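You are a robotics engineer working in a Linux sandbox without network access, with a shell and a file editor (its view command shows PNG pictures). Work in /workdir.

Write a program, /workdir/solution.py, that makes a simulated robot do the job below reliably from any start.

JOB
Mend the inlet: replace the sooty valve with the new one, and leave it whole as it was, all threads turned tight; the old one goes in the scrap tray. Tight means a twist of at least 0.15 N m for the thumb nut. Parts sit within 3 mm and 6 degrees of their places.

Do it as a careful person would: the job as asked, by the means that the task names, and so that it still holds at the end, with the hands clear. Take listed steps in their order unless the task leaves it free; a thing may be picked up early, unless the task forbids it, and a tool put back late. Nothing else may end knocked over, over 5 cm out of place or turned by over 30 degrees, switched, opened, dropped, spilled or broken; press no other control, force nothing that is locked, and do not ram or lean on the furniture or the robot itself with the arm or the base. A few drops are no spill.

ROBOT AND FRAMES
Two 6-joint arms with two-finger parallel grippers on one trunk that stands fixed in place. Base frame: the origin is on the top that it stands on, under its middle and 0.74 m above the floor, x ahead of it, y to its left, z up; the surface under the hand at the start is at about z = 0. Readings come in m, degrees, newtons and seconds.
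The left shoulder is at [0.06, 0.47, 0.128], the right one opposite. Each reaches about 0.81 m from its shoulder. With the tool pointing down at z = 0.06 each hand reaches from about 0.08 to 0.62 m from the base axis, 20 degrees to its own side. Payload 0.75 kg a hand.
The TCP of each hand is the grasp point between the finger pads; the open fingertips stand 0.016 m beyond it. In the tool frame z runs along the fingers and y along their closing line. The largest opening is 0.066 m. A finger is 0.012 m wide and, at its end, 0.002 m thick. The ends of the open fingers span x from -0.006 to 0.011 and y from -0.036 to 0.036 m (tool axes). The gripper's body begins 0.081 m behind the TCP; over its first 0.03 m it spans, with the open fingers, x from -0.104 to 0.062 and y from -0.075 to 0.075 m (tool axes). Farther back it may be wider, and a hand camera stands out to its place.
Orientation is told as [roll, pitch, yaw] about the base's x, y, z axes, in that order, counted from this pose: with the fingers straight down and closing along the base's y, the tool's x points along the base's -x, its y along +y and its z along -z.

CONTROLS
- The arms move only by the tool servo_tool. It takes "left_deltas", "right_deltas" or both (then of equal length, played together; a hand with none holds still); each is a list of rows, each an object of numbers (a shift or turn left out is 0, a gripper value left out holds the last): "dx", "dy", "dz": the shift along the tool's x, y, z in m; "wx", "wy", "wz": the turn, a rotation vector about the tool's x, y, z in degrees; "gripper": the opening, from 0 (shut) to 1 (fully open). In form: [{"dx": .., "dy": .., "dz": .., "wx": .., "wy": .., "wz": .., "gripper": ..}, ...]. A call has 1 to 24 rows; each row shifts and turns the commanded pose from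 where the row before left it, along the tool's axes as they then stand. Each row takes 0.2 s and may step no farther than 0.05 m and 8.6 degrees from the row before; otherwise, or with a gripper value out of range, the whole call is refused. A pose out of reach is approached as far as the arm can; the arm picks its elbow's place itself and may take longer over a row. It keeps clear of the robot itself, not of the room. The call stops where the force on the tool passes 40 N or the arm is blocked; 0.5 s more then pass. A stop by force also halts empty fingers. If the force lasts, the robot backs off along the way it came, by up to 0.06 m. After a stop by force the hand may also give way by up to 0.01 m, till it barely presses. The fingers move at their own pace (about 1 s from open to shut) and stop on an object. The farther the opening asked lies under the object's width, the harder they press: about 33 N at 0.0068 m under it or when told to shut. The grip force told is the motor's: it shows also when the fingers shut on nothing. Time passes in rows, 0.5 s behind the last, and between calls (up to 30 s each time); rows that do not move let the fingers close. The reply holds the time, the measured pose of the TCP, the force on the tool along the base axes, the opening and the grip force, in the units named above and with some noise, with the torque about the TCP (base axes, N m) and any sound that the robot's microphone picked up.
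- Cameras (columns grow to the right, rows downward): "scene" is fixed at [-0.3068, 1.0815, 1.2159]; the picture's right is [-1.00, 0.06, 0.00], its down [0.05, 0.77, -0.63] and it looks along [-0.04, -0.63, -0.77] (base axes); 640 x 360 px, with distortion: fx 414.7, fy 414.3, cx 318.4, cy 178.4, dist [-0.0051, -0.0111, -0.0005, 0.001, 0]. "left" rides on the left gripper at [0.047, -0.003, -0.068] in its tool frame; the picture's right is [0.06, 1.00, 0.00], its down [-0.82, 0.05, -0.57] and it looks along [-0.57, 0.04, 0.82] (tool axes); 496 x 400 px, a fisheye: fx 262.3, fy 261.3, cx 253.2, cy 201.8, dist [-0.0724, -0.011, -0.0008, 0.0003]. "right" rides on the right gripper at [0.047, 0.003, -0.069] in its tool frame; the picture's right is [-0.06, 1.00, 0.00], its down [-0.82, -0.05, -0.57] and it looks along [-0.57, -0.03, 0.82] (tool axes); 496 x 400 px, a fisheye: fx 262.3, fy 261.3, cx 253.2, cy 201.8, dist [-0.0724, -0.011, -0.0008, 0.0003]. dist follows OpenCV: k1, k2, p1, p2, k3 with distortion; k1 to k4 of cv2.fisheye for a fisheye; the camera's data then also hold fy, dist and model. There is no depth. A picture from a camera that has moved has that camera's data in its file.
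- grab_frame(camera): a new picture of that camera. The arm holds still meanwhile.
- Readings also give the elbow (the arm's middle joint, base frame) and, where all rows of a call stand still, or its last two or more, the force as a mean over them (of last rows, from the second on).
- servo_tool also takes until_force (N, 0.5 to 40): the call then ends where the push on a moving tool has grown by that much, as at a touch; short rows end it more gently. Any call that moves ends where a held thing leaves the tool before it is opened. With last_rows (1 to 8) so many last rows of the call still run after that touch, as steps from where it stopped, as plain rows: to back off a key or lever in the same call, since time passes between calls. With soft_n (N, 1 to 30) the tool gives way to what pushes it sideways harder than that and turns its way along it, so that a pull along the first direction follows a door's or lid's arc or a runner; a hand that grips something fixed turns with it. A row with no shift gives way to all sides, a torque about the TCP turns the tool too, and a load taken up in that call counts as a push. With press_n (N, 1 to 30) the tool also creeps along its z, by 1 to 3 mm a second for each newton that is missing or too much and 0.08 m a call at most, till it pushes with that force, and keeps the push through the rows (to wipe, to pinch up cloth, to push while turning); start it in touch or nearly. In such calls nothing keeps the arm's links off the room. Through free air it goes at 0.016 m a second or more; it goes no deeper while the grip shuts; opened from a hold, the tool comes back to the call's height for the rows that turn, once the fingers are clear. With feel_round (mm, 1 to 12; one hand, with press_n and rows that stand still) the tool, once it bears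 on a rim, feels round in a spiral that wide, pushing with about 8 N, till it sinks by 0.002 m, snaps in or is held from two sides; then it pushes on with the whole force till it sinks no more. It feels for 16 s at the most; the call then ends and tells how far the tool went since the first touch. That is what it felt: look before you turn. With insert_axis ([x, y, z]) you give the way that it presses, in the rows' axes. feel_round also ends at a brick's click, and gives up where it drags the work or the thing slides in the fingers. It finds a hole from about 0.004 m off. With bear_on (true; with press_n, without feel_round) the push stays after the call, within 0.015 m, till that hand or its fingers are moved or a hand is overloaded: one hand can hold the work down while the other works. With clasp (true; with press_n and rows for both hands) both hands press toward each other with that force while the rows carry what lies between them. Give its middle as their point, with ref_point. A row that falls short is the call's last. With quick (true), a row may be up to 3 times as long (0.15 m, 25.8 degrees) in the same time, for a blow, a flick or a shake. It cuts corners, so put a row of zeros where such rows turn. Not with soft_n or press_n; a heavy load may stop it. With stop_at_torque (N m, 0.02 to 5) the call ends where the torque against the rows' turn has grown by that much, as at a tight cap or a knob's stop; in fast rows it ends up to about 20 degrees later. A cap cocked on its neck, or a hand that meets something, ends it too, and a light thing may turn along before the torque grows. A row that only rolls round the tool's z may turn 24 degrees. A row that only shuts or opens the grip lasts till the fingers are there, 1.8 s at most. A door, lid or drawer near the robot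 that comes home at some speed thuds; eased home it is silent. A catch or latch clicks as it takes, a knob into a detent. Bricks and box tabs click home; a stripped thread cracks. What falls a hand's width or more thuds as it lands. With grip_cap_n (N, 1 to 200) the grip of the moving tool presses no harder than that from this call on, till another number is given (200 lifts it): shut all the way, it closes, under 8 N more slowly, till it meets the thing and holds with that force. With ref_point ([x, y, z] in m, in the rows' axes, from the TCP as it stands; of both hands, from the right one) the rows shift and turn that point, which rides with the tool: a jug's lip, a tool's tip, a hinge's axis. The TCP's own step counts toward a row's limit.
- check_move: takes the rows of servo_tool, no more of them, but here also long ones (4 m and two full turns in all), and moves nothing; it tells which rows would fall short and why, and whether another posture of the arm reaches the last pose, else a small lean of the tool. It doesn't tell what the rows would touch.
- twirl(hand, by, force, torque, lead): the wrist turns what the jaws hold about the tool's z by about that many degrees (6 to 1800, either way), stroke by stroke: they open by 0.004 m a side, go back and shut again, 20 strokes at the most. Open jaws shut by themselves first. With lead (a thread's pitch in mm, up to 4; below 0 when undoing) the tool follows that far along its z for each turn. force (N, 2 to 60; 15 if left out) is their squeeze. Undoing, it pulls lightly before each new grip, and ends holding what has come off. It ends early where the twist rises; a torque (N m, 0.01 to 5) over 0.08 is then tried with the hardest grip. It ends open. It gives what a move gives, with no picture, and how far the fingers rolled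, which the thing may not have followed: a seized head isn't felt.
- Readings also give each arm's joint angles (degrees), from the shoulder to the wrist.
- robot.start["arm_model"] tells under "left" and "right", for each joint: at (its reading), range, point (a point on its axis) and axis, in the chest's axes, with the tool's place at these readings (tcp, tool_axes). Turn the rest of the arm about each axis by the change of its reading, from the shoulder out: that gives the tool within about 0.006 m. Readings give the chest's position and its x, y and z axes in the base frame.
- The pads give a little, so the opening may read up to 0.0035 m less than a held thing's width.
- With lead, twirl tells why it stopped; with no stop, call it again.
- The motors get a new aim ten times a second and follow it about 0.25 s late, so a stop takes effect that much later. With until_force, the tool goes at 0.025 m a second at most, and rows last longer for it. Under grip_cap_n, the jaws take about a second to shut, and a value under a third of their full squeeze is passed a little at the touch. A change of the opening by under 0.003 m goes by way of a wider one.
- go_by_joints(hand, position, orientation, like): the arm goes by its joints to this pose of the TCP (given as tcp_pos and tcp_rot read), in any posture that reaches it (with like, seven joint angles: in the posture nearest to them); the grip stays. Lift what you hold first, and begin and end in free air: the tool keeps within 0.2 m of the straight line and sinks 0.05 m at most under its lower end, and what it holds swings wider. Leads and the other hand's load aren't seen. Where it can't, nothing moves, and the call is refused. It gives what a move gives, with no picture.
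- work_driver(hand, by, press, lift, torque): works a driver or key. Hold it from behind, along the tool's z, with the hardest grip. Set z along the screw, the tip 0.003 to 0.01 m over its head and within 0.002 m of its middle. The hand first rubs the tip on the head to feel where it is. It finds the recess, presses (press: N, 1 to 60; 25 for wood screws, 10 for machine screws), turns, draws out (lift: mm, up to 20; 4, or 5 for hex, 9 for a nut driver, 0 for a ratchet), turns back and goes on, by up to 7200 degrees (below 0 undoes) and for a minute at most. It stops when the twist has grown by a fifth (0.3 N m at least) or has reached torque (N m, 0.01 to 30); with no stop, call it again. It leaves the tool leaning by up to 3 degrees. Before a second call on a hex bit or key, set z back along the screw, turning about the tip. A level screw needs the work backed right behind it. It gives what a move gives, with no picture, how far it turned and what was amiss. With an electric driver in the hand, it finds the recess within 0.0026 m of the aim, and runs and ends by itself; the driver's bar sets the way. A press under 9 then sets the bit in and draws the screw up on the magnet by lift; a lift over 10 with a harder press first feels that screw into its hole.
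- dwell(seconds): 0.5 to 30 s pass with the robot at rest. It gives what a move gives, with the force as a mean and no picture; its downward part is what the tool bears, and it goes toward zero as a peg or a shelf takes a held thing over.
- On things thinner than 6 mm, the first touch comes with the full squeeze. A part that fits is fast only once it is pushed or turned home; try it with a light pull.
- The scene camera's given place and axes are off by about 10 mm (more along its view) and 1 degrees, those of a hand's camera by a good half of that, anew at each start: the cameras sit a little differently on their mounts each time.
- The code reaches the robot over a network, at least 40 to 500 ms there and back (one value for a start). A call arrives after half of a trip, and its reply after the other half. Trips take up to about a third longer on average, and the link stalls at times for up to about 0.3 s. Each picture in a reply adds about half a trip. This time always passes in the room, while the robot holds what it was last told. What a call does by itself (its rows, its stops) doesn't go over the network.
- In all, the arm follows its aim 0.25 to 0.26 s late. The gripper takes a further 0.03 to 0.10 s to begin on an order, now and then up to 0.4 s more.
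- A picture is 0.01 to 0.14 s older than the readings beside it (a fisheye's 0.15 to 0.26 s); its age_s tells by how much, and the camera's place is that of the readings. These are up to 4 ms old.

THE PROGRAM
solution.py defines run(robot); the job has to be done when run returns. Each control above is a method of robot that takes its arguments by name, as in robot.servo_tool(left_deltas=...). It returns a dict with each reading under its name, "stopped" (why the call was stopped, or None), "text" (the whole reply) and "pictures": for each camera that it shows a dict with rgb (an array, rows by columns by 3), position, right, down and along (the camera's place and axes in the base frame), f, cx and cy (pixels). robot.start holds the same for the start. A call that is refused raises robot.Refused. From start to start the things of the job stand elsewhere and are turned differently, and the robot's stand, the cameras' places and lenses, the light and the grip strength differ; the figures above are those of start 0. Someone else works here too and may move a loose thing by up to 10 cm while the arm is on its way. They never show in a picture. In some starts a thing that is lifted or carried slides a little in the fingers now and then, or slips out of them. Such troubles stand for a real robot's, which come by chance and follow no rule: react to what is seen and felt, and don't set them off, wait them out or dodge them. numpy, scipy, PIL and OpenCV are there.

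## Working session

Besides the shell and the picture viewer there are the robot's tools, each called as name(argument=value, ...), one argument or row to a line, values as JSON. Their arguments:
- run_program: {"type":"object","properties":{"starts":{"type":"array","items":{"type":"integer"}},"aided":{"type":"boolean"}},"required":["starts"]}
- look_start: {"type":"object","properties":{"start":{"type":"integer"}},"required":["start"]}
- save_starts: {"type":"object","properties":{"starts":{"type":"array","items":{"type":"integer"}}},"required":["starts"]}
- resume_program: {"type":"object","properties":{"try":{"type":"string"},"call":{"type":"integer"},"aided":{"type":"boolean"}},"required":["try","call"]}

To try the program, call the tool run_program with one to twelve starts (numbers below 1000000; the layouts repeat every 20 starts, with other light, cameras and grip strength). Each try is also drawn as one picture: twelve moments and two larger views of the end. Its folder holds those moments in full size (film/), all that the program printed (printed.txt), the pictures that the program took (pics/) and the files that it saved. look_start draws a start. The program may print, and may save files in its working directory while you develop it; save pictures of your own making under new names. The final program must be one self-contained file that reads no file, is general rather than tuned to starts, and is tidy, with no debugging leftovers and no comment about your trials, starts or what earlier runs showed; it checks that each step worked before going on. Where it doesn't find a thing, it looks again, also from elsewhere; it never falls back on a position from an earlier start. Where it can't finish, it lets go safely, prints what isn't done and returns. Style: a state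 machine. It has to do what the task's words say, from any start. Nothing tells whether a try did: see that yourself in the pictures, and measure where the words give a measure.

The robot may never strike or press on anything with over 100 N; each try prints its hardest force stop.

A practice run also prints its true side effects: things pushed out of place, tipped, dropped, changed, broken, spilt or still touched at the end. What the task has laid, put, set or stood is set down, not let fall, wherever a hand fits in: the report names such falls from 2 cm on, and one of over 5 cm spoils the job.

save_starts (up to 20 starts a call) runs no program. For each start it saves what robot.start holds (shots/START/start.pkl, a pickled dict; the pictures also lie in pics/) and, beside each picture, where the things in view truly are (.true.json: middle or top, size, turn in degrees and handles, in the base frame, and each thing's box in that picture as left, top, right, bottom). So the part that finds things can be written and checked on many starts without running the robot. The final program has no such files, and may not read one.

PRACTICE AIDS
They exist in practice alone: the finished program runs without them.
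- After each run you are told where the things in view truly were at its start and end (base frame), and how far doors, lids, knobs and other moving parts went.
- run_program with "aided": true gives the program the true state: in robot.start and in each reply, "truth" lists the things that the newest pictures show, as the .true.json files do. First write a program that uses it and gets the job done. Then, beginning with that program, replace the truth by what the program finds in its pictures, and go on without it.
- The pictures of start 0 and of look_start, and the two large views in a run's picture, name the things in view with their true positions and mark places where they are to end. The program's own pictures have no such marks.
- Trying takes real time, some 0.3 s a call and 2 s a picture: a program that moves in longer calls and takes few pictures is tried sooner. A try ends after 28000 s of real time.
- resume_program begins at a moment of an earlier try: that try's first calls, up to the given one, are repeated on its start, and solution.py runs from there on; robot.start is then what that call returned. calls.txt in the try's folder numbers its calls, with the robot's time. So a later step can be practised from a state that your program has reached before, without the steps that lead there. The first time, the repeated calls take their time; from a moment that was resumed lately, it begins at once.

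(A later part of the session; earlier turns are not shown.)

```bash
cd /workdir; cat src/60_bench.py
```

```text
# ------------------------------------------------------------------ seeing and moving on the bench

class Trouble(Exception):
    """A step did not work."""


def least(option):
    return option[0]


class Bench:
    """What is known of the bench and the parts, and how the arms look at it and move over it."""

    def __init__(self, robot):
        self.belief, self.chance = Belief(), np.random.default_rng(0)
        self.housing = Housing(self.belief)
        self.arms = [Arm(robot, name, self.belief) for name in ("left", "right")]
        valve_lies = [turned(-Z, Y, roll) for roll in (0, 25, 51, 80, 110, 145, 180)] + [(0, 0.59, -0.81)]
        manifold_lies = [-Z, -X, (0.38, 0, 0.92), (0.75, 0, 0.66)] + [
            (x, side * y, z) for side in (1, -1) for x, y, z in ((-0.68, 0.73, 0), (0.12, 0.5, 0.86))]
        self.old = Part("sooty valve", SOOTY_VALVE, "soot", VALVE_GRASPS, 2, valve_lies)
        self.new = Part("new valve", NEW_VALVE, "red", VALVE_GRASPS, 2, valve_lies, flips=(X,))
        self.manifold = Part("manifold", MANIFOLD, "grey", MANIFOLD_GRASPS, 1, manifold_lies, flips=(X, Y, Z))
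        self.nuts = [Part("thumb nut", NUT, "brass", NUT_GRASPS, 12, [-Z, Z, (0.98, 0, -0.2)]) for _ in NUT_SEATS]
        self.tray = Part("scrap tray", SCRAP_TRAY, "yellow", [], 2, [-Z], spread(0.005, (0.7, 0.7, 5)))
        self.parts = [self.old, self.manifold, *self.nuts, self.tray, self.new]
        for part, seat in zip(self.parts, [VALVE_SEAT, MANIFOLD_SEAT, *NUT_SEATS]):
            part.put(self.housing, seat)
        self.tray.offset, self.new.offset = shift(-0.05, -0.175, 0), shift(-0.03, 0.17, 0)

    def seated(self, part):
        return part.carrier is self.housing and not part.lost

    def placed(self, but=()):
        return [(part.shape, part.place) for part in self.parts if part not in but and not part.lost]

    def in_tray(self, p):
        return not self.tray.lost and bool((abs(apply(inverse(self.tray.place), p)[:2]) < TRAY).all())

    def ground(self, p):
        """The height of what a loose thing at p lies on."""
        off_housing = abs(apply(inverse(self.housing.pose), p)[:2])
        if p[2] > PORT_TOP and self.seated(self.manifold) and (off_housing < FLANGE.max(0) + 0.005).all():
            return NUT_SEATS[0][2, 3]
        if self.in_tray(p):
            return self.tray.place[2, 3] + TRAY_FLOOR
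        return PLATE_TOP if (off_housing < PLATE).all() else BOARD_TOP if (abs(p[:2]) < BOARD).all() else 0.0

    # ---- seeing

    def blockers(self, arm, but):
        """What may hide something from the arm's camera."""
        other = self.arms[arm is self.arms[0]]
        return hand_shapes(arm.pose, arm.width)[1:] + hand_shapes(other.pose, other.width) + self.placed(but)

    def look(self, arm, view=None, but=None):
        """Takes a picture and corrects the belief by what it shows of the housing and the parts seated on it."""
        view, back = view or arm.picture(), inverse(self.housing.pose)

        def housing(x):
            return inverse(arm.calibration.camera(arm.q, x)) @ self.housing.at(x)

        seated = [part for part in self.parts if self.seated(part) and part is not but]
        lines = visible([(HOUSING, np.eye(4))] + [(part.shape, part.offset) for part in seated],
                        [(shape, back @ T) for shape, T in self.blockers(arm, seated)])
        floor = around(0.1 * Z, spread(0.00025, 0.12))
        prior, doubt = housing(self.belief.x), self.belief.doubt(housing) + 9 * floor
        best = None
        for slid in (0, 0.004, 0.012):
            wider = doubt + np.diag([slid, slid, 0, 0, 0, 9 * slid]) ** 2
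            metres = np.sqrt(np.diag(around(-0.1 * Z, wider))[:3].max())
            fit = Fit(view, lines, prior, wider, np.clip(800 * metres / np.linalg.norm(apply(prior, 0.12 * Z)), 6, 30))
            if not best or (fit.share > 0.55 and fit.score > best[0].score + 8):
                best = fit, slid
            if fit.sought < 60 or (fit.share > 0.55 and fit.surprise < 16):
                break
        fit, slid = best
        view.anchored = fit.good > 9 + 0.42 * fit.sought
        if view.anchored:
            self.housing.unsettle(slid)
            self.belief.learn(housing, fit, floor)
        return view

    def find_housing(self, arm, first):
        """Finds the housing in a picture from above, wherever it stands."""
        view = arm.picture()
        if first or not self.look(arm, view).anchored:
            x, y = self.housing.pose[:2, 3]
            score, T = find_plate(view, arm.camera, (x - 0.13, x + 0.13), (y - 0.13, y + 0.13), range(-32, 33, 4))
            if score > 0.4 and first:
                arm.calibration.bench = arm.calibration.bench @ T
            elif score > 0.4:
                self.belief.x[self.housing.slide] = six(T)[[0, 1, 5]]
                self.housing.unsettle(0.005)
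            if not self.look(arm, view).anchored:
                raise Trouble("the housing is not seen")

    def fit_part(self, arm, view, part, T, doubt, reach, start=np.eye(4)):
        """Fits a part, expected at T, to a picture; start is the first guess of how far it is off.

        A sound fit bears out what was expected; only a plain one is trusted without that, as all flanges look alike.
        """
        others = [(shape, inverse(T @ start) @ place) for shape, place in [(HOUSING, self.housing.pose)] + self.blockers(arm, [part])]
        prior = inverse(arm.camera) @ T
        lines = visible([(part.shape, np.eye(4))], others, 0.013 if part in self.nuts else 0.02)
        fit = Fit(view, lines, prior, doubt, reach, prior @ start)
        fit.place, fit.sound = arm.camera @ fit.T, fit.good >= 20 and fit.share > 0.55
        on_pipe = ((abs(fit.misses) < 1) & (fit.points[:, 2] > 2 * MANIFOLD_THICK)).sum()
        fit.plain = fit.sound and fit.good >= 40 and (on_pipe >= 15 or part is not self.manifold)
        fit.merit = fit.sound * fit.score * fit.share
        return fit

    def open_table(self, arm, view, part):
        """The pixels that show the table, without the hands and whatever may be taken for the part."""
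        eye, pixels = arm.camera[:3, 3], view.grid(2)
        rays = view.rays(pixels) @ arm.camera[:3, :3].T
        spots = eye + rays * (eye[2] - BOARD_TOP) / np.maximum(-rays[..., 2:], 0.01)
        free = view.covers(pixels) & (spots[..., 0] > TABLE_EDGE) & (spots[..., 0] < 0.2) & (abs(spots[..., 1]) < 0.6)
        drab = part.colour in ("grey", "soot")
        screens = [(STAND.lumps, arm.base, 0.012 * drab), (SURROUNDINGS.lumps, np.eye(4), 0), (LEAFLET.lumps, np.eye(4), 0.016 * drab)]
        screens += [(shape.lumps, T, 0.0005) for shape, T in self.blockers(arm, [other for other in self.parts if other is not arm.load])]
        screens += [([lump for lump in shape.lumps if lump.colour in ALIKE[part.colour]], T, 0.002)
                    for shape, T in [(POSTS, np.eye(4)), (HOUSING, self.housing.pose)] + self.placed([part])]
        for lumps, T, margin in screens:
            for lump in lumps:
                free[free] = ~lump.hides(apply(inverse(T), eye), apply(inverse(T), spots[free]), margin)
        return free.repeat(2, 0).repeat(2, 1).astype(np.uint8)

    def sightings(self, arm, view, part):
        """For each patch in a picture that could be the part, the fits that would explain it."""
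        seen = self.open_table(arm, view, part)
        found = [[self.fit_part(arm, view, part, T, part.doubt * 4, 10)
                  for overlap, T in guesses(view, arm.camera, part, blob, seen, self.ground)[:6] if overlap > 0.5]
                 for blob in blobs(view, part.colour, seen)]
        found = [max(fits, key=lambda fit: (fit.merit, fit.score)) for fits in found if fits]
        return sorted(found, key=lambda fit: -fit.score * fit.share)

    def locate(self, arm, view, part, plainly=False):
        """Finds a part that lies on the bench, where it was or anywhere else in the picture.

        The view keeps, as hints, the spots where something like the part was seen.
        """
        fit = self.fit_part(arm, view, part, part.place, part.doubt, 26 if part is self.tray else 14)
        if not fit.sound or fit.share < 0.75 or part.lost:
            fits = self.sightings(arm, view, part)
            view.hints = [apply(found.place, part.skin.mean(0)) for found in fits if found.share > 0.25]
            for found in [found for found in fits if found.good >= 20][:1]:
                fits += [self.fit_part(arm, view, part, found.place @ flip, part.doubt, 6) for flip in part.flips]
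            fit = max([fit] + fits, key=lambda found: found.merit * (1.3 if found is fit and not part.lost else 1))
        if fit.merit <= 0 or plainly and not fit.plain:
            return False
        self.learn_height(arm, part, fit)
        part.put(Table, part.nearest_twin(arm.camera @ fit.T, part.place))
        return True

    def learn_height(self, arm, part, fit):
        """Corrects the belief of the hand's height by a part that rests on the ground."""
        afloat = min(p[2] - self.ground(p) for p in apply(fit.place, part.shape.corners))
        if abs(afloat) < 0.006 and part is not self.tray:
            rested, level = raised(fit.place, -afloat), adjoint(pose(fit.place[:3, :3].T))
            self.belief.learn(lambda x: inverse(arm.calibration.camera(arm.q, x)) @ rested, fit,
                              level @ spread((0.05, 0.05, 0.0008), 30) @ level.T)

    def seats(self, part):
        """The seats on the housing that are open to a part."""
        if part in self.nuts:
            taken = [nut.offset for nut in self.nuts if nut is not part and self.seated(nut)]
            return [seat for seat in NUT_SEATS if self.seated(self.manifold) and all(distance(seat, T)[0] > STUD_Y for T in taken)]
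        filled = any(self.seated(valve) for valve in (self.old, self.new) if valve is not part)
        return [MANIFOLD_SEAT] * filled if part is self.manifold else [VALVE_SEAT] * (not filled and part is not self.tray)

    def find_on_housing(self, arm, view, part):
        """Finds a part on its seat, or hanging on the studs above it."""
        def best(tries):
            fits = [(self.fit_part(arm, view, part, self.housing.pose @ raised(seat, height) @ tilt, part.doubt / 4, 10), seat)
                    for height, tilt in tries for seat in self.seats(part)]
            return max((found for found in fits if found[0].plain), key=lambda found: found[0].score, default=(None, None))

        fit, seat = best([(THREAD * (part in self.nuts), np.eye(4))])
        if not fit or fit.share < 0.75:
            fit, seat = best(itertools.product((0, 0.008, 0.016, 0.024), [turn(axis, a) for axis, a in ((X, 0), (X, 14), (X, -14), (Y, 18), (Y, -18))]))
        if not fit:
            return False
        away = inverse(self.housing.pose @ seat) @ fit.place
        if np.linalg.norm(away[:2, 3]) < 0.0025 and angle(away[:3, 2], Z) < 4 and away[2, 3] < (0.009 if part in self.nuts else 0.0025):
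            part.put(self.housing, self.housing.pose @ raised(seat, away[2, 3] * (part in self.nuts)))
        else:
            part.put(Table, fit.place)
        return True

    def measure_play(self, arm, part):
        """Measures where a seated flange lies within the play that the studs leave it."""
        fit = self.fit_part(arm, self.look(arm, but=part), part, part.place, spread((0.0012, 0.0012, 0.0005), (0.2, 0.2, 1)), 8)
        if fit.sound:
            part.offset = part.offset @ nudge(six(inverse(part.place) @ fit.place) * (1, 1, 0, 0, 0, 1))

    def measure_hold(self, arm, view):
        """Measures how the held part sits in the fingers, between which it may have slid or swung."""
        part = arm.load
        pinch = inverse(part.offset) @ shift(apply(part.offset, part.grasp.contact))

        def attempt(metres, degrees, start=np.eye(4), reach=12):
            doubt = adjoint(pinch) @ spread(metres, degrees) @ adjoint(pinch).T
            return self.fit_part(arm, view, part, part.place, doubt, reach, pinch @ start @ inverse(pinch))

        best = max((attempt((0.002, 0.0006, 0.003), (1.5, 6, 1.5), reach=reach) for reach in (12, 3)), key=lambda fit: fit.score)
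        if not best.sound or best.share < 0.68 or best.surprise > 12:
            slides = [(0, 0, 0.003), (0, 0, 0.01), (0, 0, -0.005), (0.007, 0, 0.003), (-0.007, 0, 0.003)]
            for swung, slide in itertools.product((0, -18, 18, -40, 40), slides):
                fit = attempt((0.005, 0.0008, 0.008), (2, 15, 2), shift(slide) @ turn(Y, swung))
                if fit.sound and fit.score > best.score + 4 * best.sound:
                    best = fit
                if best.sound and best.share > 0.8:
                    break
        if best.sound:
            part.put(arm, best.place)
        return best.sound

    # ---- moving

    def obstacles(self, arm, but=(), hands=True):
        """Shapes with the motions that take the bench's points into their frames."""
        other = self.arms[arm is self.arms[0]]
        things = [(shape, np.eye(4)) for shape in (GROUND, POSTS, SURROUNDINGS)] + [(HOUSING, self.housing.pose), (STAND, arm.base)]
        behind = min(LEAFLET.clearance(apply(part.place, part.skin), 0) for part in self.parts if not part.lost)
        things += [(LEAFLET, shift(-1.2 * behind, 0, 0))] + self.placed([arm.load, *but]) + (hand_shapes(other.pose, other.width) if hands else [])
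        return [(shape, inverse(T)) for shape, T in things]

    def room(self, obstacles, tool, opening, load=None):
        """The least distance from the obstacles that the hand, and what it holds, has at a pose."""
        points = [HAND_SKIN] + [apply(F, FINGER_SKIN) for F in finger_poses(opening)]
        points = apply(tool, np.vstack(points + ([apply(load.offset, load.skin)] if load else [])))
        return min(shape.clearance(apply(back, points), 0.02) for shape, back in obstacles)

    def reachable(self, arm, T):
        """T, drawn toward the shoulder if it is out of reach."""
        inward = unit((apply(arm.base, arm.linkage.shoulder) - T[:3, 3]) * (1, 1, 0))
        for back in np.arange(0, 0.15, 0.004):
            q = arm.joints(shift(back * inward) @ T)
            if q[2] > JOINT_LOW[2] + np.radians(3) and q[4] < JOINT_HIGH[4] - np.radians(0.5):
                return shift(back * inward) @ T
        return T

    def route(self, arm, goal, opening):
        """The readings along a clear way to goal, or None; a short and low one if there is any."""
        obstacles, width = self.obstacles(arm), max(arm.width, opening or 0)
        ends = [(T[:2, 3], self.room(obstacles, T, width, arm.load)) for T in (arm.pose, goal)]

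        def clear(q):
            T = arm.tool(q)
            need = min([0.012] + [room - 0.001 + 0.2 * np.linalg.norm(T[:2, 3] - end) for end, room in ends])
            return arm.allows(q, -2) and T[2, 2] < 0.3 and T[2, 3] < 0.4 and self.room(obstacles, T, width, arm.load) > need

        return self.hop(arm, goal, clear) or self.detour(arm, goal, clear)

    def hop(self, arm, goal, clear):
        """The shortest way that goes up, across with a bend at most, and down."""
        ends, ways, shafts = [arm.pose, goal], [], {}
        for height in [0] * int(np.linalg.norm((goal - arm.pose)[:2, 3]) < 0.08) + [0.09, 0.13, 0.17, 0.2, 0.23, 0.27]:
            a, b = (self.reachable(arm, raised(T, height - T[2, 3])) if T[2, 3] < height - 0.003 else T for T in ends)
            middle = arm.tool((arm.joints(a) + arm.joints(b)) / 2)
            bends = [[shift(*aside, 0) @ T] for T in (a, middle, b) for r in (0.05, 0.11) for aside in ring(r, n=8) if height]
            for stops in ([a, *bend, b] for bend in [[]] + bends):
                length = np.linalg.norm(np.diff([T[:3, 3] for T in (ends[0], *stops, goal)], axis=0), axis=1).sum()
                ways.append((length + 0.2 * height + 0.08 * len(stops), height, stops))
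        for _, height, stops in sorted(ways, key=least):
            if height not in shafts:
                up = arm.line(stops[0]) if stops[0] is not ends[0] else []
                down = arm.line(goal, start=stops[-1]) if stops[-1] is not goal else []
                shafts[height] = up, down, all(map(clear, up + down))
            up, down, free = shafts[height]
            if free and all(clear(arm.joints(T)) for T in stops[1:-1]):
                across = [q for a, b in zip(stops, stops[1:]) for q in arm.swing(arm.joints(a), arm.joints(b))]
                if all(map(clear, across[1::3] + across[2::3] + across[::3])):
                    return up + across + down
        return None

    def detour(self, arm, goal, clear):
        """A winding way, found by growing trees of postures from both ends till they meet."""
        ends = [arm.q, arm.joints(goal)]
        trees = [[[q]] for q in ends]
        for k in range(1500 * bool(clear(ends[1]))):
            aim = ends[k % 2] + self.chance.normal(size=6) * self.chance.uniform(0.1, 0.7)
            for tree in trees[::(-1) ** k]:
                near = min(tree, key=lambda way: abs(way[-1] - aim).sum())
                run = arm.swing(near[-1], aim)
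                free = list(itertools.takewhile(clear, run))
                aim = aim if len(free) == len(run) else ([near[-1]] + free)[len(free) * 2 // 3]
                tree.append(near + [aim])
            if trees[0][-1][-1] is trees[1][-1][-1]:
                stops, path = trees[0][-1] + trees[1][-1][::-1], []
                while len(stops) > 1:
                    far = next((i for i in range(len(stops) - 1, 1, -1) if all(map(clear, arm.swing(stops[0], stops[i])))), 1)
                    path, stops = path + arm.swing(stops[0], stops[far]), stops[far:]
                return path
        return None

    def move(self, arm, path, **options):
        if not arm.follow(path, **options):
            raise Trouble(f"the {arm.name} arm was stopped: {arm.stopped}")

    def travel(self, arm, goal, opening=None):
        path = self.route(arm, goal, opening)
        if not path:
            raise Trouble(f"the {arm.name} arm finds no clear way")
        self.move(arm, path, opening=opening)

    def home(self, arm):
        return arm.base @ downward((0.3, 0.46 * arm.side, 0.29))

    def take_turn(self, arm):
        """Sends the other arm out of the way."""
        for other in self.arms:
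            if other is not arm and distance(other.pose, self.home(other))[0] > 0.05:
                self.travel(other, self.home(other))
```

```bash
cd /workdir; cat src/65_plans.py src/70_hands.py
```

```text
# ------------------------------------------------------------------ choosing hands, grasps and places

class Planner(Bench):
    """Weighs the ways of taking a part from where it is to where it is wanted.

    Holds that have led to trouble count as dearer from then on.
    """

    def __init__(self, robot):
        super().__init__(robot)
        self.setbacks, self.attempt = Counter(), []

    def ease(self, arm, T, lift=0.0):
        """The cost of working at the tool pose T, and up to lift above it; infinite if the arm cannot."""
        q = arm.rough_joints(T)
        if not (arm.allows(q, 1.5) and (not lift or arm.allows(arm.rough_joints(raised(T, lift))))):
            return np.inf
        q = np.degrees(q)
        return (max(0, 60 - q[2]) / 12 + max(0, abs(q[5]) - 110) / 30 + abs(q[5]) / 400
                + max(0, 35 - q[4]) / 10 + max(0, abs(q[3]) - 70) / 40 + max(0, abs(q[0]) - 100) / 10)

    def crowding(self, obstacles, T, opening, graze=0.0):
        """The cost of the lack of room round a hand that comes to T along its fingers."""
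        room = min(self.room(obstacles, T @ shift(0, 0, -back), opening) for back in (0, 0.02))
        return max(0, 0.006 - room) * 400 if room + graze > 0.001 else np.inf

    def options(self, part, holds, places, lift, picking=False):
        """For each hold (arm, grasp) that can work at one of the places (cost, pose): the least cost and that pose."""
        found, obstacles = {}, {arm: self.obstacles(arm, [part], hands=False) for arm in self.arms}
        for arm, grasp in holds:
            best = (np.inf, None)
            poses = [(cost + more, T @ skew) for cost, T in places for more, skew in grasp.skews[:None if picking else 1]]
            for cost, T in sorted(poses, key=least):
                if cost < best[0] - 0.1 and (T @ grasp.T)[2, 2] < -0.35:
                    cost += self.ease(arm, T @ grasp.T, lift)
                    if cost < best[0] - 0.1:
                        best = min(best, (cost + self.crowding(obstacles[arm], T @ grasp.T, grasp.opening, grasp.graze), T), key=least)
            if best[0] < np.inf:
                found[arm, grasp] = best[0] + grasp.cost / 2 + self.setbacks[arm, grasp] + self.setbacks[arm, part], best[1]
        return found

    def sources(self, part):
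        """The holds in which a part can be taken up as it lies."""
        holds = [(arm, grasp) for arm in self.arms for grasp in part.grasps if grasp.firm or not self.seated(part)]
        return self.options(part, holds, [(0, part.place)], 0.03 if self.seated(part) and part not in self.nuts else 0.012, True)

    def plan(self, part, places, lift, seating=False):
        """The best way to take a part to one of the places, or None: the holds (arm, grasp, pose of the part) and that place.

        A part that lies so that no grasp serves both ends is passed from one hand to the other in the air.
        """
        sources, places = self.sources(part), [(cost, T @ twin) for cost, T in places for twin in part.twins]
        targets = self.options(part, [hold for hold in sources if hold[1].firm or not seating], places, lift)
        if targets:
            key = min(targets, key=lambda key: sources[key][0] + targets[key][0])
            return [(*key, sources[key][1])], targets[key][1]
        takers = [arm for arm in self.arms if any(giver is not arm for giver, _ in sources)]
        targets = self.options(part, [(arm, grasp) for arm in takers for grasp in part.grasps if grasp.firm], places, lift)
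        pairs = sorted(((sources[a][0] + targets[b][0], a, b) for a in sources for b in targets if a[0] is not b[0]), key=least)
        ways = []
        for cost, (giver, first), (taker, second) in pairs:
            giving = [(shape, inverse(T)) for width in (first.width, first.opening) for shape, T in hand_shapes(first.T, width)]
            cost += max(self.crowding(giving, second.T, width) for width in (second.width, second.opening))
            if cost < np.inf:
                more, T = self.meeting(part, giver, first, taker, second)
                ways.append((cost + more, [(giver, first, sources[giver, first][1]), (taker, second, T)], targets[taker, second][1]))
                if len(ways) >= 6 and min(way[0] for way in ways) < np.inf or len(ways) >= 20:
                    break
        return min((way for way in ways if way[0] < np.inf), key=least, default=[None])[1:] or None

    def stepping_stone(self, part, *errand):
        """A free place to which one hand can take a part; if it can be, one from which the errand can be planned."""
        was, sources, found = part.place, self.sources(part), []
        places = [(cost / 2 + 2 * bool(k) + 3 * self.chance.random(), T) for cost, spot in self.parking(part)
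                  for k, T in self.attitudes(part, spot) if distance(T, was)[0] > 0.04]
        for _, T in sorted(places, key=least) if sources else ():
            if self.options(part, sources, [(0, T @ twin) for twin in part.twins], 0.02):
                part.put(Table, T)
                way = self.plan(part, *errand)
                part.put(Table, was)
                found.insert(0 if way else len(found), T)
                if way or len(found) == 10:
                    break
        return found[0] if found else None

    def attitudes(self, part, spot):
        """The poses in which a part may be laid down on a spot, numbered by the side that it lies on."""
        return [(k, part.resting(turn(Z, yaw) @ R, spot[:2, 3], self.ground(spot[:3, 3])))
                for k, R in enumerate(part.lying) for yaw in range(0, 360, 45)]

    def improvise(self, part):
        """Adds to a part's grasps the roomiest of many narrow ones with the very fingertips, for the tight spot that it lies in."""
        obstacles, found = self.obstacles(self.arms[0], [part], hands=False), []
        for like in self.chance.choice(part.grasps, 6000):
            spin = turn(Z, self.chance.uniform(-15, 15) * (part in self.nuts))
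            R = spin @ like.T @ turn(Y, self.chance.uniform(-40, 40))
            grasp = Grasp(apply(spin, like.contact), R[:3, 2], R[:3, 1], (0.0045, 0, 0.013), like.width, like.width + 0.006, 3, graze=0.0035)
            T = part.place @ grasp.T
            if T[2, 2] < -0.35 and min(self.ease(arm, T, 0.012) for arm in self.arms) < 6:
                room = min(self.room(obstacles, T @ shift(0, 0, -back), grasp.opening) for back in (0, 0.02))
                if room > -0.0015 and self.room([(part.shape, inverse(part.place))], T, grasp.opening) > 0.001:
                    found.append((-room, grasp))
        part.grasps = part.grasps + [grasp for _, grasp in sorted(found, key=least)[:20]]

    def meeting(self, part, giver, first, taker, second):
        """The best pose in the air for passing a part from one grasp to another, and its cost."""
        level = aligning(first.T[:3, 2] - second.T[:3, 2], taker.side * Y) @ shift(-second.contact)
        turns = [turn(Z, yaw) @ turn(X, pitch) @ turn(Y, roll) @ level
                 for yaw in (-30, 0, 30) for pitch in (-20, 0, 20) for roll in range(0, 360, 30)]
        turns = [R for R in turns if max((R @ grasp.T)[2, 2] for grasp in (first, second)) < 0.2]
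        poses = []
        for R, p in itertools.product(turns, itertools.product((-0.1, -0.02), (-0.12, 0, 0.12, 0.2), (0.13, 0.18, 0.24))):
            T = shift(p) @ R
            cost = 15 * p[2] + (self.ground(np.array(p)) > BOARD_TOP) + self.ease(giver, T @ first.T)
            if cost < np.inf:
                poses.append((cost + self.ease(taker, T @ second.T) + self.ease(taker, T @ second.T @ shift(0, 0, -0.04)) / 4, T))
        obstacles = self.obstacles(giver, [part], hands=False)
        for cost, T in sorted(poses, key=least):
            if cost < np.inf and all(self.room(obstacles, T @ grasp.T @ shift(0, 0, -back), grasp.opening) > 0.015
                                     for grasp in (first, second) for back in (0, 0.04)):
                return cost, T
        return np.inf, None

    def parking(self, part):
        """Free places for a part, with their costs: near by, and away from the mast, the table's edge and the new valve."""
        places = []
        for x, y in [*itertools.product((-0.165, -0.21), np.arange(-0.28, 0.29, 0.04)),
                     *itertools.product((-0.08, 0, 0.07), (-0.33, 0.33)), (0.07, -0.16), (0.07, -0.2)]:
            T = part.resting(np.eye(4), (x, y), self.ground(np.array([x, y, 0])))
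            others = [(other, other.shape.clearance(apply(inverse(other.place) @ T, part.skin), 0.15))
                      for other in self.parts if other is not part and not other.lost and other.carrier is Table]
            from_base = apply(inverse(self.arms[0].base), (x, y, 0))
            from_mast = np.linalg.norm(from_base[:2])
            if from_base[0] > 0.02 and from_mast > 0.16 and all(room > (0.012 if other is self.tray else 0.045) for other, room in others):
                near = sum(max(0, 0.15 - room) for other, room in others if other is self.new)
                over_tray = np.mean([self.in_tray(p) for p in np.linspace(part.place[:3, 3], T[:3, 3], 10)])
                places.append((4 * np.linalg.norm((x, y) - part.middle[:2]) + 15 * near + 2 * over_tray + 15 * max(0, 0.24 - from_mast)
                               + 10 * max(0, 0.1 - from_base[0]) + 0.5 * (x > 0.05), T))
        return places

    def vantages(self, spot, height):
        """Arms and tool poses from which a spot is in plain sight, the handiest first."""
        found = []
        for arm, yaw, aside in itertools.product(self.arms, range(0, 360, 30), (0.5, 0.1)):
            T = downward(spot + height * Z, yaw) @ shift(aside * height, 0, 0)
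            cost, eye = self.ease(arm, T) + (0.5 - aside) + distance(T, arm.pose)[0], apply(T, arm.calibration.mount[:3, 3])
            if cost < np.inf:
                obstacles = self.obstacles(arm, hands=False)
                hidden = any(shape.hides(apply(back, eye), apply(back, [spot + 0.02 * Z]), 0.003)[0] for shape, back in obstacles[1:])
                if self.room(obstacles, T, FULL_OPENING) > 0.012:
                    found.append((cost + 4 * hidden, arm, T))
        return [option[1:] for option in sorted(found, key=least)]
# ------------------------------------------------------------------ handling the parts

# Where to aim in turn beside the studs, with x outward from the shoulder: the soft arm swings out a little as it sinks.
STUD_AIMS = [(-0.0007, 0), *ring(0.0009, -0.0007, n=6)[[3, 1, 5, 2, 4, 0]], *ring(0.0018, -0.0007, n=7)[[3, 6, 2, 5, 1, 4, 0]]]


class Awkward(Exception):
    """A part lies so that no hand can take it where it is wanted."""


class Hands(Planner):
    """Picking parts up, passing them on, setting them down and putting them over the studs."""

    def approach(self, part, places, lift, seating=False):
        """Plans the way of a part, looks at it closely and brings the open fingers round it."""
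        for _ in range(4):
            way = self.plan(part, places, lift, seating)
            if not way:
                raise Awkward(part, places, lift, seating)
            (arm, grasp, T), *_ = way[0]
            self.attempt = [key for hand, hold, _ in way[0] for key in ((hand, hold), (hand, part))]
            entry = inverse(part.place) @ T @ grasp.T
            self.take_turn(arm)
            self.travel(arm, self.reachable(arm, part.place @ entry @ shift(0, 0, -0.04)), grasp.opening)
            view = self.look(arm)
            if not (view.anchored if self.seated(part) else self.locate(arm, view, part)):
                if not self.seated(part):
                    part.lose()
                raise Trouble(f"the {part.name} is not where it was")
            goal = part.place @ entry
            if (np.less(distance(goal, T @ grasp.T), (0.012, 15)).all() and self.ease(arm, goal) < np.inf
                    and self.crowding(self.obstacles(arm, [part]), goal, grasp.opening, grasp.graze) < np.inf):
                self.move(arm, arm.line(self.reachable(arm, goal @ shift(0, 0, -0.022))))
                self.move(arm, arm.line(goal, 0.008))
                arm.settle(goal, 0.001)
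                return way
        raise Trouble(f"the {part.name} keeps out of reach")

    def close(self, arm, part, grasp):
        arm.grip(0, 15)
        note('close', arm.width, grasp.width)
        if not -0.004 < arm.width - grasp.width < (0.015 if grasp.skews[1:] else 0.003):
            arm.grip(grasp.opening)
            if self.seated(part):
                part.lose()
            raise Trouble(f"the fingers did not close on the {part.name} as they should")
        arm.grip(0, 35)
        self.hold(arm, part, grasp)

    def hold(self, arm, part, grasp):
        """Notes that the fingers have centred and squared a part between them."""
        held = inverse(arm.pose) @ part.place
        square = aligning(held[:3, :3] @ grasp.T[:3, 1], Y) @ pose(held[:3, :3])
        part.put(arm, arm.pose @ shift(apply(held, grasp.contact) * (1, 0, 1)) @ square @ shift(-grasp.contact))
        part.grasp, arm.load = grasp, part

    def check_hold(self, arm):
        """Looks at the held part, to see that it is still there and how it sits."""
        part, view = arm.load, self.look(arm)
        view.shows_load = self.measure_hold(arm, view)
        note('hold', arm.width, mm(six(part.offset @ part.grasp.T)))
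        if abs(arm.width - part.grasp.width + 0.0005) > 0.0045:
            raise Trouble(f"the {part.name} has slipped")
        return view

    def lift(self, arm, height):
        self.move(arm, arm.line(self.reachable(arm, raised(arm.pose, min(height, 0.03))), 0.006))
        if height > 0.03:
            self.move(arm, arm.line(self.reachable(arm, raised(arm.pose, height - 0.03))))
        self.check_hold(arm)

    def fetch(self, part, places, lift, seating=False):
        """Takes a part up in a grasp that serves one of the places; gives the arm and that place."""
        holds, place = self.approach(part, places, lift, seating)
        arm, grasp, _ = holds[0]
        clear = 0.04 if self.seated(part) else 0.025
        self.close(arm, part, grasp)
        self.lift(arm, clear)
        for taker, grasp, T in holds[1:]:
            self.pass_on(arm, taker, grasp, T)
            arm = taker
        return arm, place

    def pass_on(self, giver, taker, grasp, T):
        """Hands the held part over at the pose T."""
        part = giver.load
        self.travel(giver, self.tool_for(part, T))
        self.travel(taker, part.place @ grasp.T @ shift(0, 0, -0.045), grasp.opening)
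        for back in (0.025, 0):
            fit = self.fit_part(taker, self.look(taker), part, part.place, around(grasp.contact, spread(0.005, 6)), 24)
            if not fit.sound:
                raise Trouble(f"the {part.name} is not seen in the other hand")
            part.put(giver, fit.place)
            self.move(taker, taker.line(part.place @ grasp.T @ shift(0, 0, -back), 0.008))
        taker.settle(part.place @ grasp.T, 0.001)
        opening = part.grasp.width + 0.012
        self.close(taker, part, grasp)
        self.withdraw(giver, opening)
        self.take_turn(taker)
        self.check_hold(taker)

    def tool_for(self, part, T):
        return T @ inverse(part.offset)

    def hover(self, arm, place, height):
        """Brings the held part over its place and measures it there."""
        self.travel(arm, self.reachable(arm, self.tool_for(arm.load, raised(place, height))))
        return self.check_hold(arm)

    def touch_down(self, arm, goal, beyond):
        """Lowers the hand to goal and on, by beyond at the most, till something bears it."""
        self.move(arm, arm.line(raised(goal, 0.002), 0.006), touching=True)
        for depth in np.arange(0.001, beyond, 0.002):
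            self.move(arm, arm.line(raised(goal, -depth), 0.003), touching=True)
            if (arm.pose - goal)[2, 3] + depth > 0.0025:
                return True
        return False

    def withdraw(self, arm, opening):
        arm.grip(opening)
        arm.load = None
        arm.aim = arm.q + np.clip(arm.aim - arm.q, -FRICTION_BAND, FRICTION_BAND)
        self.move(arm, arm.line(self.reachable(arm, arm.pose @ shift(0, 0, -0.04)), 0.008))

    def release(self, arm, carrier, place):
        part = arm.load
        part.put(carrier, place)
        self.withdraw(arm, min(arm.width + 0.011, part.grasp.opening))

    def set_down(self, arm, place):
        part = arm.load
        self.hover(arm, place, 0.02)
        goal = self.tool_for(part, place)
        self.move(arm, arm.line(raised(goal, 0.008), 0.008))
        arm.settle(raised(goal, 0.008), 0.0015)
        self.touch_down(arm, goal, 0.02)
        note('set down', part.name, mm(gap(part.place, place)))
        self.release(arm, Table, part.place)
        if not self.locate(arm, self.look(arm), part):
            part.lose()
            raise Trouble(f"the {part.name} is not seen where it was set down")
        note('lies', part.name, mm(gap(part.place, place)))

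    def put_over_studs(self, arm, seat):
        """Puts the held part over the studs, in line with its seat on the housing."""
        part, tips = arm.load, STUD_TOP - seat[2, 3]
        entry = max(tips, -part.shape.corners[:, 2].min())

        def goal(height, aim=(0, 0)):
            outward = (arm.base @ turn(Z, np.degrees(arm.q[0])))[:2, :2]
            return shift(*outward @ aim, 0) @ self.tool_for(part, self.housing.pose @ raised(seat, height))

        if part is self.new:
            self.travel(arm, self.reachable(arm, raised(goal(tips), 0.03) @ shift(-0.05, 0, 0)))
            self.look(arm)
        self.hover(arm, self.housing.pose @ seat, tips + 0.012)
        if part is not self.new:
            self.measure_play(arm, self.new if part is self.manifold else self.manifold)
        for aim in STUD_AIMS:
            self.move(arm, arm.line(goal(entry + 0.004), 0.004))
            if not self.check_hold(arm).shows_load:
                raise Trouble(f"the {part.name} is not seen in the fingers")
            arm.settle(goal(entry + 0.0025, aim), 0.0005, part.offset[:3, 3], 6)
            note('over', mm(gap(part.place, self.housing.pose @ raised(seat, tips))))
            self.move(arm, arm.line(goal(tips - 0.0055, aim), 0.002), touching=True)
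            if part not in self.nuts and 0.0005 < STUD_TOP - part.place[2, 3] < 0.003:
                note('again', 1000 * (part.place[2, 3] - STUD_TOP))
                self.move(arm, arm.line(goal(tips - 0.0085, aim), 0.002), touching=True)
            self.housing.unsettle(0.0005)
            felt, seen = part.place[2, 3], self.check_hold(arm).shows_load
            note('seen', mm(gap(part.place, self.housing.pose @ raised(seat, tips))), 'felt %.1f' % (1000 * (felt - STUD_TOP)))
            if seen and max(felt, part.place[2, 3]) < STUD_TOP - (0.0016 if part in self.nuts else 0.002):
                return
        raise Trouble(f"the {part.name} does not go over the studs")

    def seat_flange(self, part, seat):
        """Fetches a valve or the manifold and slides it down the studs to its seat."""
        arm, place = self.fetch(part, [(0, self.housing.pose @ seat)], 0.035, seating=True)
        seat = part.nearest_twin(seat, inverse(self.housing.pose) @ place)
        self.put_over_studs(arm, seat)
        self.touch_down(arm, self.tool_for(part, self.housing.pose @ seat), 0.008)
        note('home', mm(gap(part.place, self.housing.pose @ seat)))
        self.housing.unsettle(0.0005)
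        self.release(arm, Table, part.place)
        if not self.find_on_housing(arm, self.look(arm), part) or not self.seated(part):
            raise Trouble(f"the {part.name} is not down on its seat")

    def put_away(self, arm):
        """Sets down what a hand holds in whatever way it can."""
        part, obstacles = arm.load, self.obstacles(arm)
        places = [(cost + 0.5 * k + 2 * self.tool_for(part, T @ twin)[2, 2], T @ twin) for cost, spot in self.parking(part)
                  for k, T in self.attitudes(part, spot) for twin in part.twins if self.tool_for(part, T @ twin)[2, 2] < -0.35]
        places = [(cost + self.ease(arm, self.tool_for(part, T), 0.02), T) for cost, T in sorted(places, key=least)[:1500]]
        for graze, (cost, T) in itertools.product((0, 0.004, 0.015), sorted(places, key=least)):
            if cost < np.inf and self.crowding(obstacles, self.tool_for(part, T), arm.width + 0.011, graze) < np.inf:
                return self.set_down(arm, T)
        raise Trouble(f"there is no place for the {part.name}")
```

```bash
cd /workdir; cat src/75_nuts.py src/80_job.py
```

```text
# ------------------------------------------------------------------ turning the nuts

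SWING = 150             # the wrist rolls from this many degrees on one side to as many on the other
STROKE = PITCH * SWING / 180
TIGHT = 0.24            # N m: the 0.15 asked for, the wrist's own friction and a margin


class Fitter(Hands):
    """Turning a nut that stands on a stud, stroke by stroke."""

    def height(self, nut):
        return nut.offset[2, 3] - NUT_SEATS[0][2, 3]

    def gauge(self, arm, nut):
        """Measures how high a nut stands on its stud."""
        fit = self.fit_part(arm, self.look(arm), nut, nut.place, spread((0.0004, 0.0004, 0.003), 0.5), 8)
        if fit.good < 20 or fit.share < 0.45:
            nut.lose()
            raise Trouble("a thumb nut is not seen on its stud")
        nut.offset = raised(nut.offset, (fit.place - nut.place)[2, 3])
        note('gauge', round(1000 * self.height(nut), 1))

    def on_stud(self, arm, nut, grasp):
        """The nut's pose on its stud, turned like the hand."""
        like = arm.pose @ inverse(grasp.T)
        return shift(nut.place[:3, 3]) @ aligning(like[:3, 2], Z) @ pose(like[:3, :3])

    def regrip(self, arm, nut, grasp, roll, gauge, force=30):
        """Lets go of the nut, rolls the wrist back and grips it anew."""
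        arm.grip(0.03)
        if not arm.roll(roll):
            raise Trouble(f"the {arm.name} hand cannot turn freely")
        self.housing.unsettle(0.0003)
        if gauge:
            self.gauge(arm, nut)
        arm.settle(self.on_stud(arm, nut, grasp) @ grasp.T, 0.0012)
        arm.grip(0, force)
        note('grip', arm.width, mm(gap(arm.pose, self.on_stud(arm, nut, grasp) @ grasp.T))[:3], arm.twist)
        if abs(arm.width - grasp.width + 0.001) > 0.004:
            raise Trouble("the fingers missed a thumb nut")

    def comes_off(self, arm, nut, grasp):
        """Pulls lightly at the gripped nut: takes it if it comes, and eases off if it holds."""
        before, place = arm.pose, self.on_stud(arm, nut, grasp)
        self.move(arm, arm.line(raised(before, 0.005), 0.003), touching=True)
        self.housing.unsettle(0.001)
        note('pull', mm(gap(arm.pose, before))[:3], arm.width, arm.twist)
        if (arm.pose - before)[2, 3] < 0.0025:
            arm.servo(arm.rows_to(arm.joints(before)))
            return False
        nut.put(arm, arm.pose @ inverse(before) @ place)
        self.hold(arm, nut, grasp)
        return True

    def take_off(self, nut):
        [(arm, grasp, _)], place = self.approach(nut, self.parking(nut), 0.02)
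        for stroke in range(16):
            self.regrip(arm, nut, grasp, SWING, gauge=stroke % 3 == 0)
            arm.roll(-SWING)
            nut.offset = raised(nut.offset, STROKE)
            if (self.height(nut) > THREAD + STROKE / 2 or stroke > 8) and self.comes_off(arm, nut, grasp):
                self.lift(arm, 0.015)
                return self.set_down(arm, place)
        raise Trouble("a thumb nut does not come off")

    def turn_on(self, arm):
        """One stroke clockwise; False if the nut came to a stop."""
        return all(arm.roll(to, 8, stop_at_torque=0.12) for to in (0, SWING)) and arm.twist < 0.12

    def put_on(self, nut):
        """Puts a nut on a free stud and turns it, and lets go only when its thread has caught."""
        arm, place = self.fetch(nut, [(0, self.housing.pose @ seat) for seat in self.seats(nut)], 0.018, seating=True)
        seat = min(self.seats(nut), key=lambda seat: distance(self.housing.pose @ seat, place)[0])
        for _ in range(3):
            seat = min((seat @ turn(Z, yaw) for yaw in range(0, 360, 5)),
                       key=lambda T: abs(np.degrees(arm.joints(self.tool_for(nut, self.housing.pose @ T))[5]) + SWING))
            self.put_over_studs(arm, seat)
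            if np.linalg.norm(nut.offset[:2, 3]) > 0.0025 or angle(nut.offset[:3, 2], -Z) > 5:
                raise Trouble("a thumb nut sits askew in the fingers")
            self.turn_on(arm)
            self.check_hold(arm)
            nut.put(self.housing, self.housing.pose @ raised(seat, nut.place[2, 3] - seat[2, 3]))
            note('true', self.height(nut))
            if self.height(nut) < THREAD + STROKE or not self.comes_off(arm, nut, nut.grasp):
                return self.withdraw(arm, 0.03)
            self.lift(arm, 0.012)
        raise Trouble("a thumb nut does not catch its thread")

    def wring(self, arm):
        """Turns a seated nut on, a little at a time, till the twist is enough in the mean of three readings."""
        twists = [0.0] * 3
        while np.mean(twists[-3:]) < TIGHT and len(twists) < 17 and arm.aim[5] < JOINT_HIGH[5]:
            arm.roll(np.degrees(arm.aim[5]) + 3)
            twists.append(arm.twist)
            note('wring', np.degrees([arm.aim[5], arm.q[5]]).round(1), arm.twist, arm.width)
        return np.mean(twists[-3:]) >= TIGHT

    def run_down(self, nut):
        """Turns a nut down its stud and tight."""
        [(arm, grasp, _)], _ = self.approach(nut, [(0, nut.place)], 0)
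        stops = 0
        for stroke in range(14):
            self.regrip(arm, nut, grasp, -SWING + 17 * stops, gauge=stroke % 3 == 0 or stops, force=30 + 5 * stops)
            self.move(arm, arm.line(raised(arm.pose, -0.002), 0.003), touching=True)
            before, free = arm.q[5], self.turn_on(arm)
            nut.offset = raised(nut.offset, PITCH * (before - arm.q[5]) / (2 * np.pi))
            if free:
                continue
            stops += 1
            if self.height(nut) < 0.002 and self.wring(arm):
                arm.roll(np.degrees(arm.q[5]))
                self.withdraw(arm, 0.03)
                self.housing.unsettle(0.001)
                self.gauge(arm, nut)
                return self.height(nut) < 0.0015
            if stops == 4:
                break
        self.withdraw(arm, 0.03)
        return False
# ------------------------------------------------------------------ the job

class Job(Fitter):
    """The state machine: each state is a method that gives the name of the next."""

    def __init__(self, robot):
        super().__init__(robot)
        self.robot, self.surveyed, self.laid = robot, False, False
        self.tight, self.troubles, self.errands, self.looked = [], [], [], []

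    def run(self, state="find_bench"):
        while state != "end":
            try:
                state = getattr(self, state)()
            except Awkward as awkward:
                self.errands.append(awkward.args)
                state = "rearrange" if len(self.errands) < 12 else "give_up"
            except (Trouble, self.robot.Refused) as trouble:
                print(f"{state}: {trouble}")
                note('TROUBLE', trouble)
                self.troubles.append(state)
                state = "give_up" if self.troubles.count(state) > 5 or len(self.troubles) > 15 else "recover"

    def find_bench(self):
        """Finds the housing roughly, in the first pictures or from farther viewpoints."""
        pictures = self.robot.start["pictures"]
        for arm in self.arms:
            arm.measure_mount(View(pictures[arm.name]))
        views = [(View(pictures[arm.name], arm.gains), arm.camera) for arm in self.arms]
        for x in (0.22, 0.36, None):
            score, bench = max((find_plate(*seen, (0.1, 0.5), (-0.25, 0.25), range(-30, 31, 10)) for seen in views),
                               key=lambda found: found[0])
            if score > 0.45:
                break
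            if x is None:
                print("Nothing is done: the housing is not to be seen.")
                return "end"
            for arm in self.arms:
                arm.follow(arm.line(downward((x, 0.14 * arm.side, 0.34))))
            views = [(arm.picture(), arm.camera) for arm in self.arms]
        for arm in self.arms:
            arm.calibration.bench = bench
        return "survey"

    def survey(self):
        """Each arm looks at the housing from two sides, which shows how the arm is bent."""
        for arm in self.arms[::-1]:
            self.take_turn(arm)
            self.travel(arm, self.reachable(arm, self.housing.pose @ downward((0.01, 0.06 * arm.side, 0.24))))
            self.find_housing(arm, first=not self.surveyed)
            self.travel(arm, self.reachable(arm, self.housing.pose @ downward((0, 0.06 * arm.side, 0.2), -70 * arm.side)))
            self.look(arm)
        self.surveyed = True
        return "choose"

    def choose(self):
        """The step that the state of the parts calls for."""
        if any(part.lost for part in self.parts):
            return "search"
        if self.seated(self.old):
            if any(map(self.seated, self.nuts)):
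                return "unscrew"
            return "lift_manifold" if self.seated(self.manifold) else "scrap_old"
        steps = [("scrap_old", self.laid and self.in_tray(self.old.middle)), ("fit_valve", self.seated(self.new)),
                 ("fit_manifold", self.seated(self.manifold)),
                 ("tighten", all(nut in self.tight for nut in self.nuts if self.seated(nut))),
                 ("start_nut", all(map(self.seated, self.nuts)))]
        return next((step for step, done in steps if not done), "inspect")

    def search(self):
        """Looks for a lost part from one more place: near where it was, closely at what resembles it, then all over."""
        part = next(part for part in self.parts if part.lost)
        if part.leads is None:
            last = part.middle * (1, 1, 0)
            spots = sorted((np.array([x, y, 0]) for x in (0.07, -0.13, -0.3) for y in (-0.36, -0.18, 0, 0.18, 0.36)),
                           key=lambda spot: np.linalg.norm(spot - last))
            part.leads, self.looked = [(spot, 0.23) for spot in [last, last] + 2 * spots], []
        if not part.leads:
            print(f"search: the {part.name} is nowhere to be seen")
            return "give_up"
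        spot, height = part.leads.pop(0)
        before = [T for seen, was, T in self.looked if np.linalg.norm(seen - spot) < 0.03 and was == height]
        for arm, goal in self.vantages(spot, height):
            if all(distance(goal, T)[1] > 80 for T in before):
                self.looked.append((spot, height, goal))
                self.take_turn(arm)
                self.travel(arm, goal, FULL_OPENING)
                view = self.look(arm)
                if not (self.find_on_housing(arm, view, part) or self.locate(arm, view, part, plainly=height > 0.2)):
                    known = [seen for seen, was, *_ in self.looked + part.leads if was < 0.2]
                    hints = [p for p in view.hints if sum(np.linalg.norm(p - seen) < 0.04 for seen in known) < 2]
                    part.leads[:0] = [(p, 0.12) for p in hints[:2]]
                note('found', part.name, not part.lost, mm(six(part.place)))
                break
        return "choose"

    def rearrange(self):
        """Lays a part that cannot be taken where it is wanted in a better place first."""
        part = self.errands[-1][0]
        if self.seated(part):
            raise Trouble(f"no hand reaches the {part.name}")
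        if part is self.old and self.in_tray(part.middle):
            self.laid = True
            return "choose"
        if not self.sources(part):
            self.improvise(part)
        place = self.stepping_stone(*self.errands[-1])
        if place is None:
            raise Trouble(f"no hand can get at the {part.name} as it lies")
        self.set_down(*self.fetch(part, [(0, place)], 0.02))
        return "choose"

    def unscrew(self):
        self.take_off(next(filter(self.seated, self.nuts)))
        return "choose"

    def lift_manifold(self):
        self.set_down(*self.fetch(self.manifold, self.parking(self.manifold), 0.02))
        return "choose"

    def scrap_old(self):
        places = [(0.2 * k + yaw % 180 / 60, self.tray.place @ self.old.resting(turn(Z, yaw) @ R, (0, 0), TRAY_FLOOR))
                  for k, R in enumerate(self.old.lying) for yaw in (0, 180)]
        self.laid = False
        arm, place = self.fetch(self.old, places, 0.04)
        in_tray, aside = inverse(self.tray.place) @ place, 0.03 * self.tool_for(self.old, place)[:3, 0] * (1, 1, 0)
        if not any(self.locate(arm, self.hover(arm, shift(aside) @ place, height), self.tray) for height in (0.045, 0.1)):
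            self.tray.lose()
            raise Trouble("the scrap tray is not where it was")
        self.set_down(arm, self.tray.place @ in_tray)
        self.locate(arm, self.look(arm), self.tray)
        self.laid = all(map(self.in_tray, apply(self.old.place, 0.9 * self.old.shape.corners)))
        return "choose"

    def fit_valve(self):
        self.seat_flange(self.new, VALVE_SEAT)
        return "choose"

    def fit_manifold(self):
        self.seat_flange(self.manifold, MANIFOLD_SEAT)
        return "choose"

    def start_nut(self):
        self.put_on(next(nut for nut in self.nuts if not self.seated(nut)))
        return "choose"

    def tighten(self):
        nut = next(nut for nut in self.nuts if self.seated(nut) and nut not in self.tight)
        if self.run_down(nut):
            self.tight.append(nut)
            return "choose"
        if self.height(nut) > 0.002:
            self.take_off(nut)
        raise Trouble("a thumb nut did not come tight")

    def inspect(self):
        """Sees that the old valve still lies in the tray, and takes the hands away."""
        arm = self.arms[int(self.tray.middle[1] < self.arms[0].base[1, 3])]
        self.take_turn(arm)
        self.travel(arm, self.reachable(arm, downward((*self.tray.middle[:2], 0.2))), FULL_OPENING)
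        view = self.look(arm)
        for part in (self.tray, self.old):
            if not self.locate(arm, view, part):
                part.lose()
        if self.choose() != "inspect":
            raise Trouble("the sooty valve is not seen in the tray")
        self.travel(arm, self.home(arm))
        print("Done: the new valve is in, both nuts are tight and the sooty valve lies in the scrap tray.")
        return "end"

    def recover(self):
        """Frees both hands, and looks the housing over anew."""
        self.setbacks.update(self.attempt)
        self.attempt = []
        for arm in sorted(self.arms, key=lambda arm: arm.load is not None):
            self.free_hand(arm)
            self.travel(arm, self.home(arm))
        return "survey"

    def free_hand(self, arm):
        part = arm.load
        if part:
            arm.grip(0, 35)
            if arm.width > max(part.grasp.width / 2, 0.002):
                self.move(arm, arm.line(self.reachable(arm, raised(arm.pose, 0.03)), 0.006))
                self.hold(arm, part, part.grasp)
                self.measure_hold(arm, self.look(arm))
                return self.put_away(arm)
            part.lose()
        if distance(arm.pose, self.home(arm))[0] > 0.05:
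            self.withdraw(arm, arm.width + 0.01 if arm.squeeze > 3 else arm.width)
        arm.load = None

    def give_up(self):
        """Lowers what is held till it rests, lets go and tells what is left."""
        for arm in self.arms:
            try:
                if arm.load:
                    self.touch_down(arm, arm.pose, arm.pose[2, 3])
                    self.release(arm, Table, arm.load.place)
                self.free_hand(arm)
                self.travel(arm, self.home(arm))
            except (Trouble, self.robot.Refused) as trouble:
                print(f"give_up: {trouble}")
        left = [("the sooty valve is not in the scrap tray", self.in_tray(self.old.middle) and not self.old.lost),
                ("the new valve is not fitted", self.seated(self.new)),
                ("the manifold is not on its seat", self.seated(self.manifold)),
                ("the nuts have not both been tightened", len(self.tight) == len(self.nuts))]
        print("Not finished:", "; ".join(text for text, done in left if not done) or "the last check failed")
        return "end"


def run(robot):
    Job(robot).run()
```

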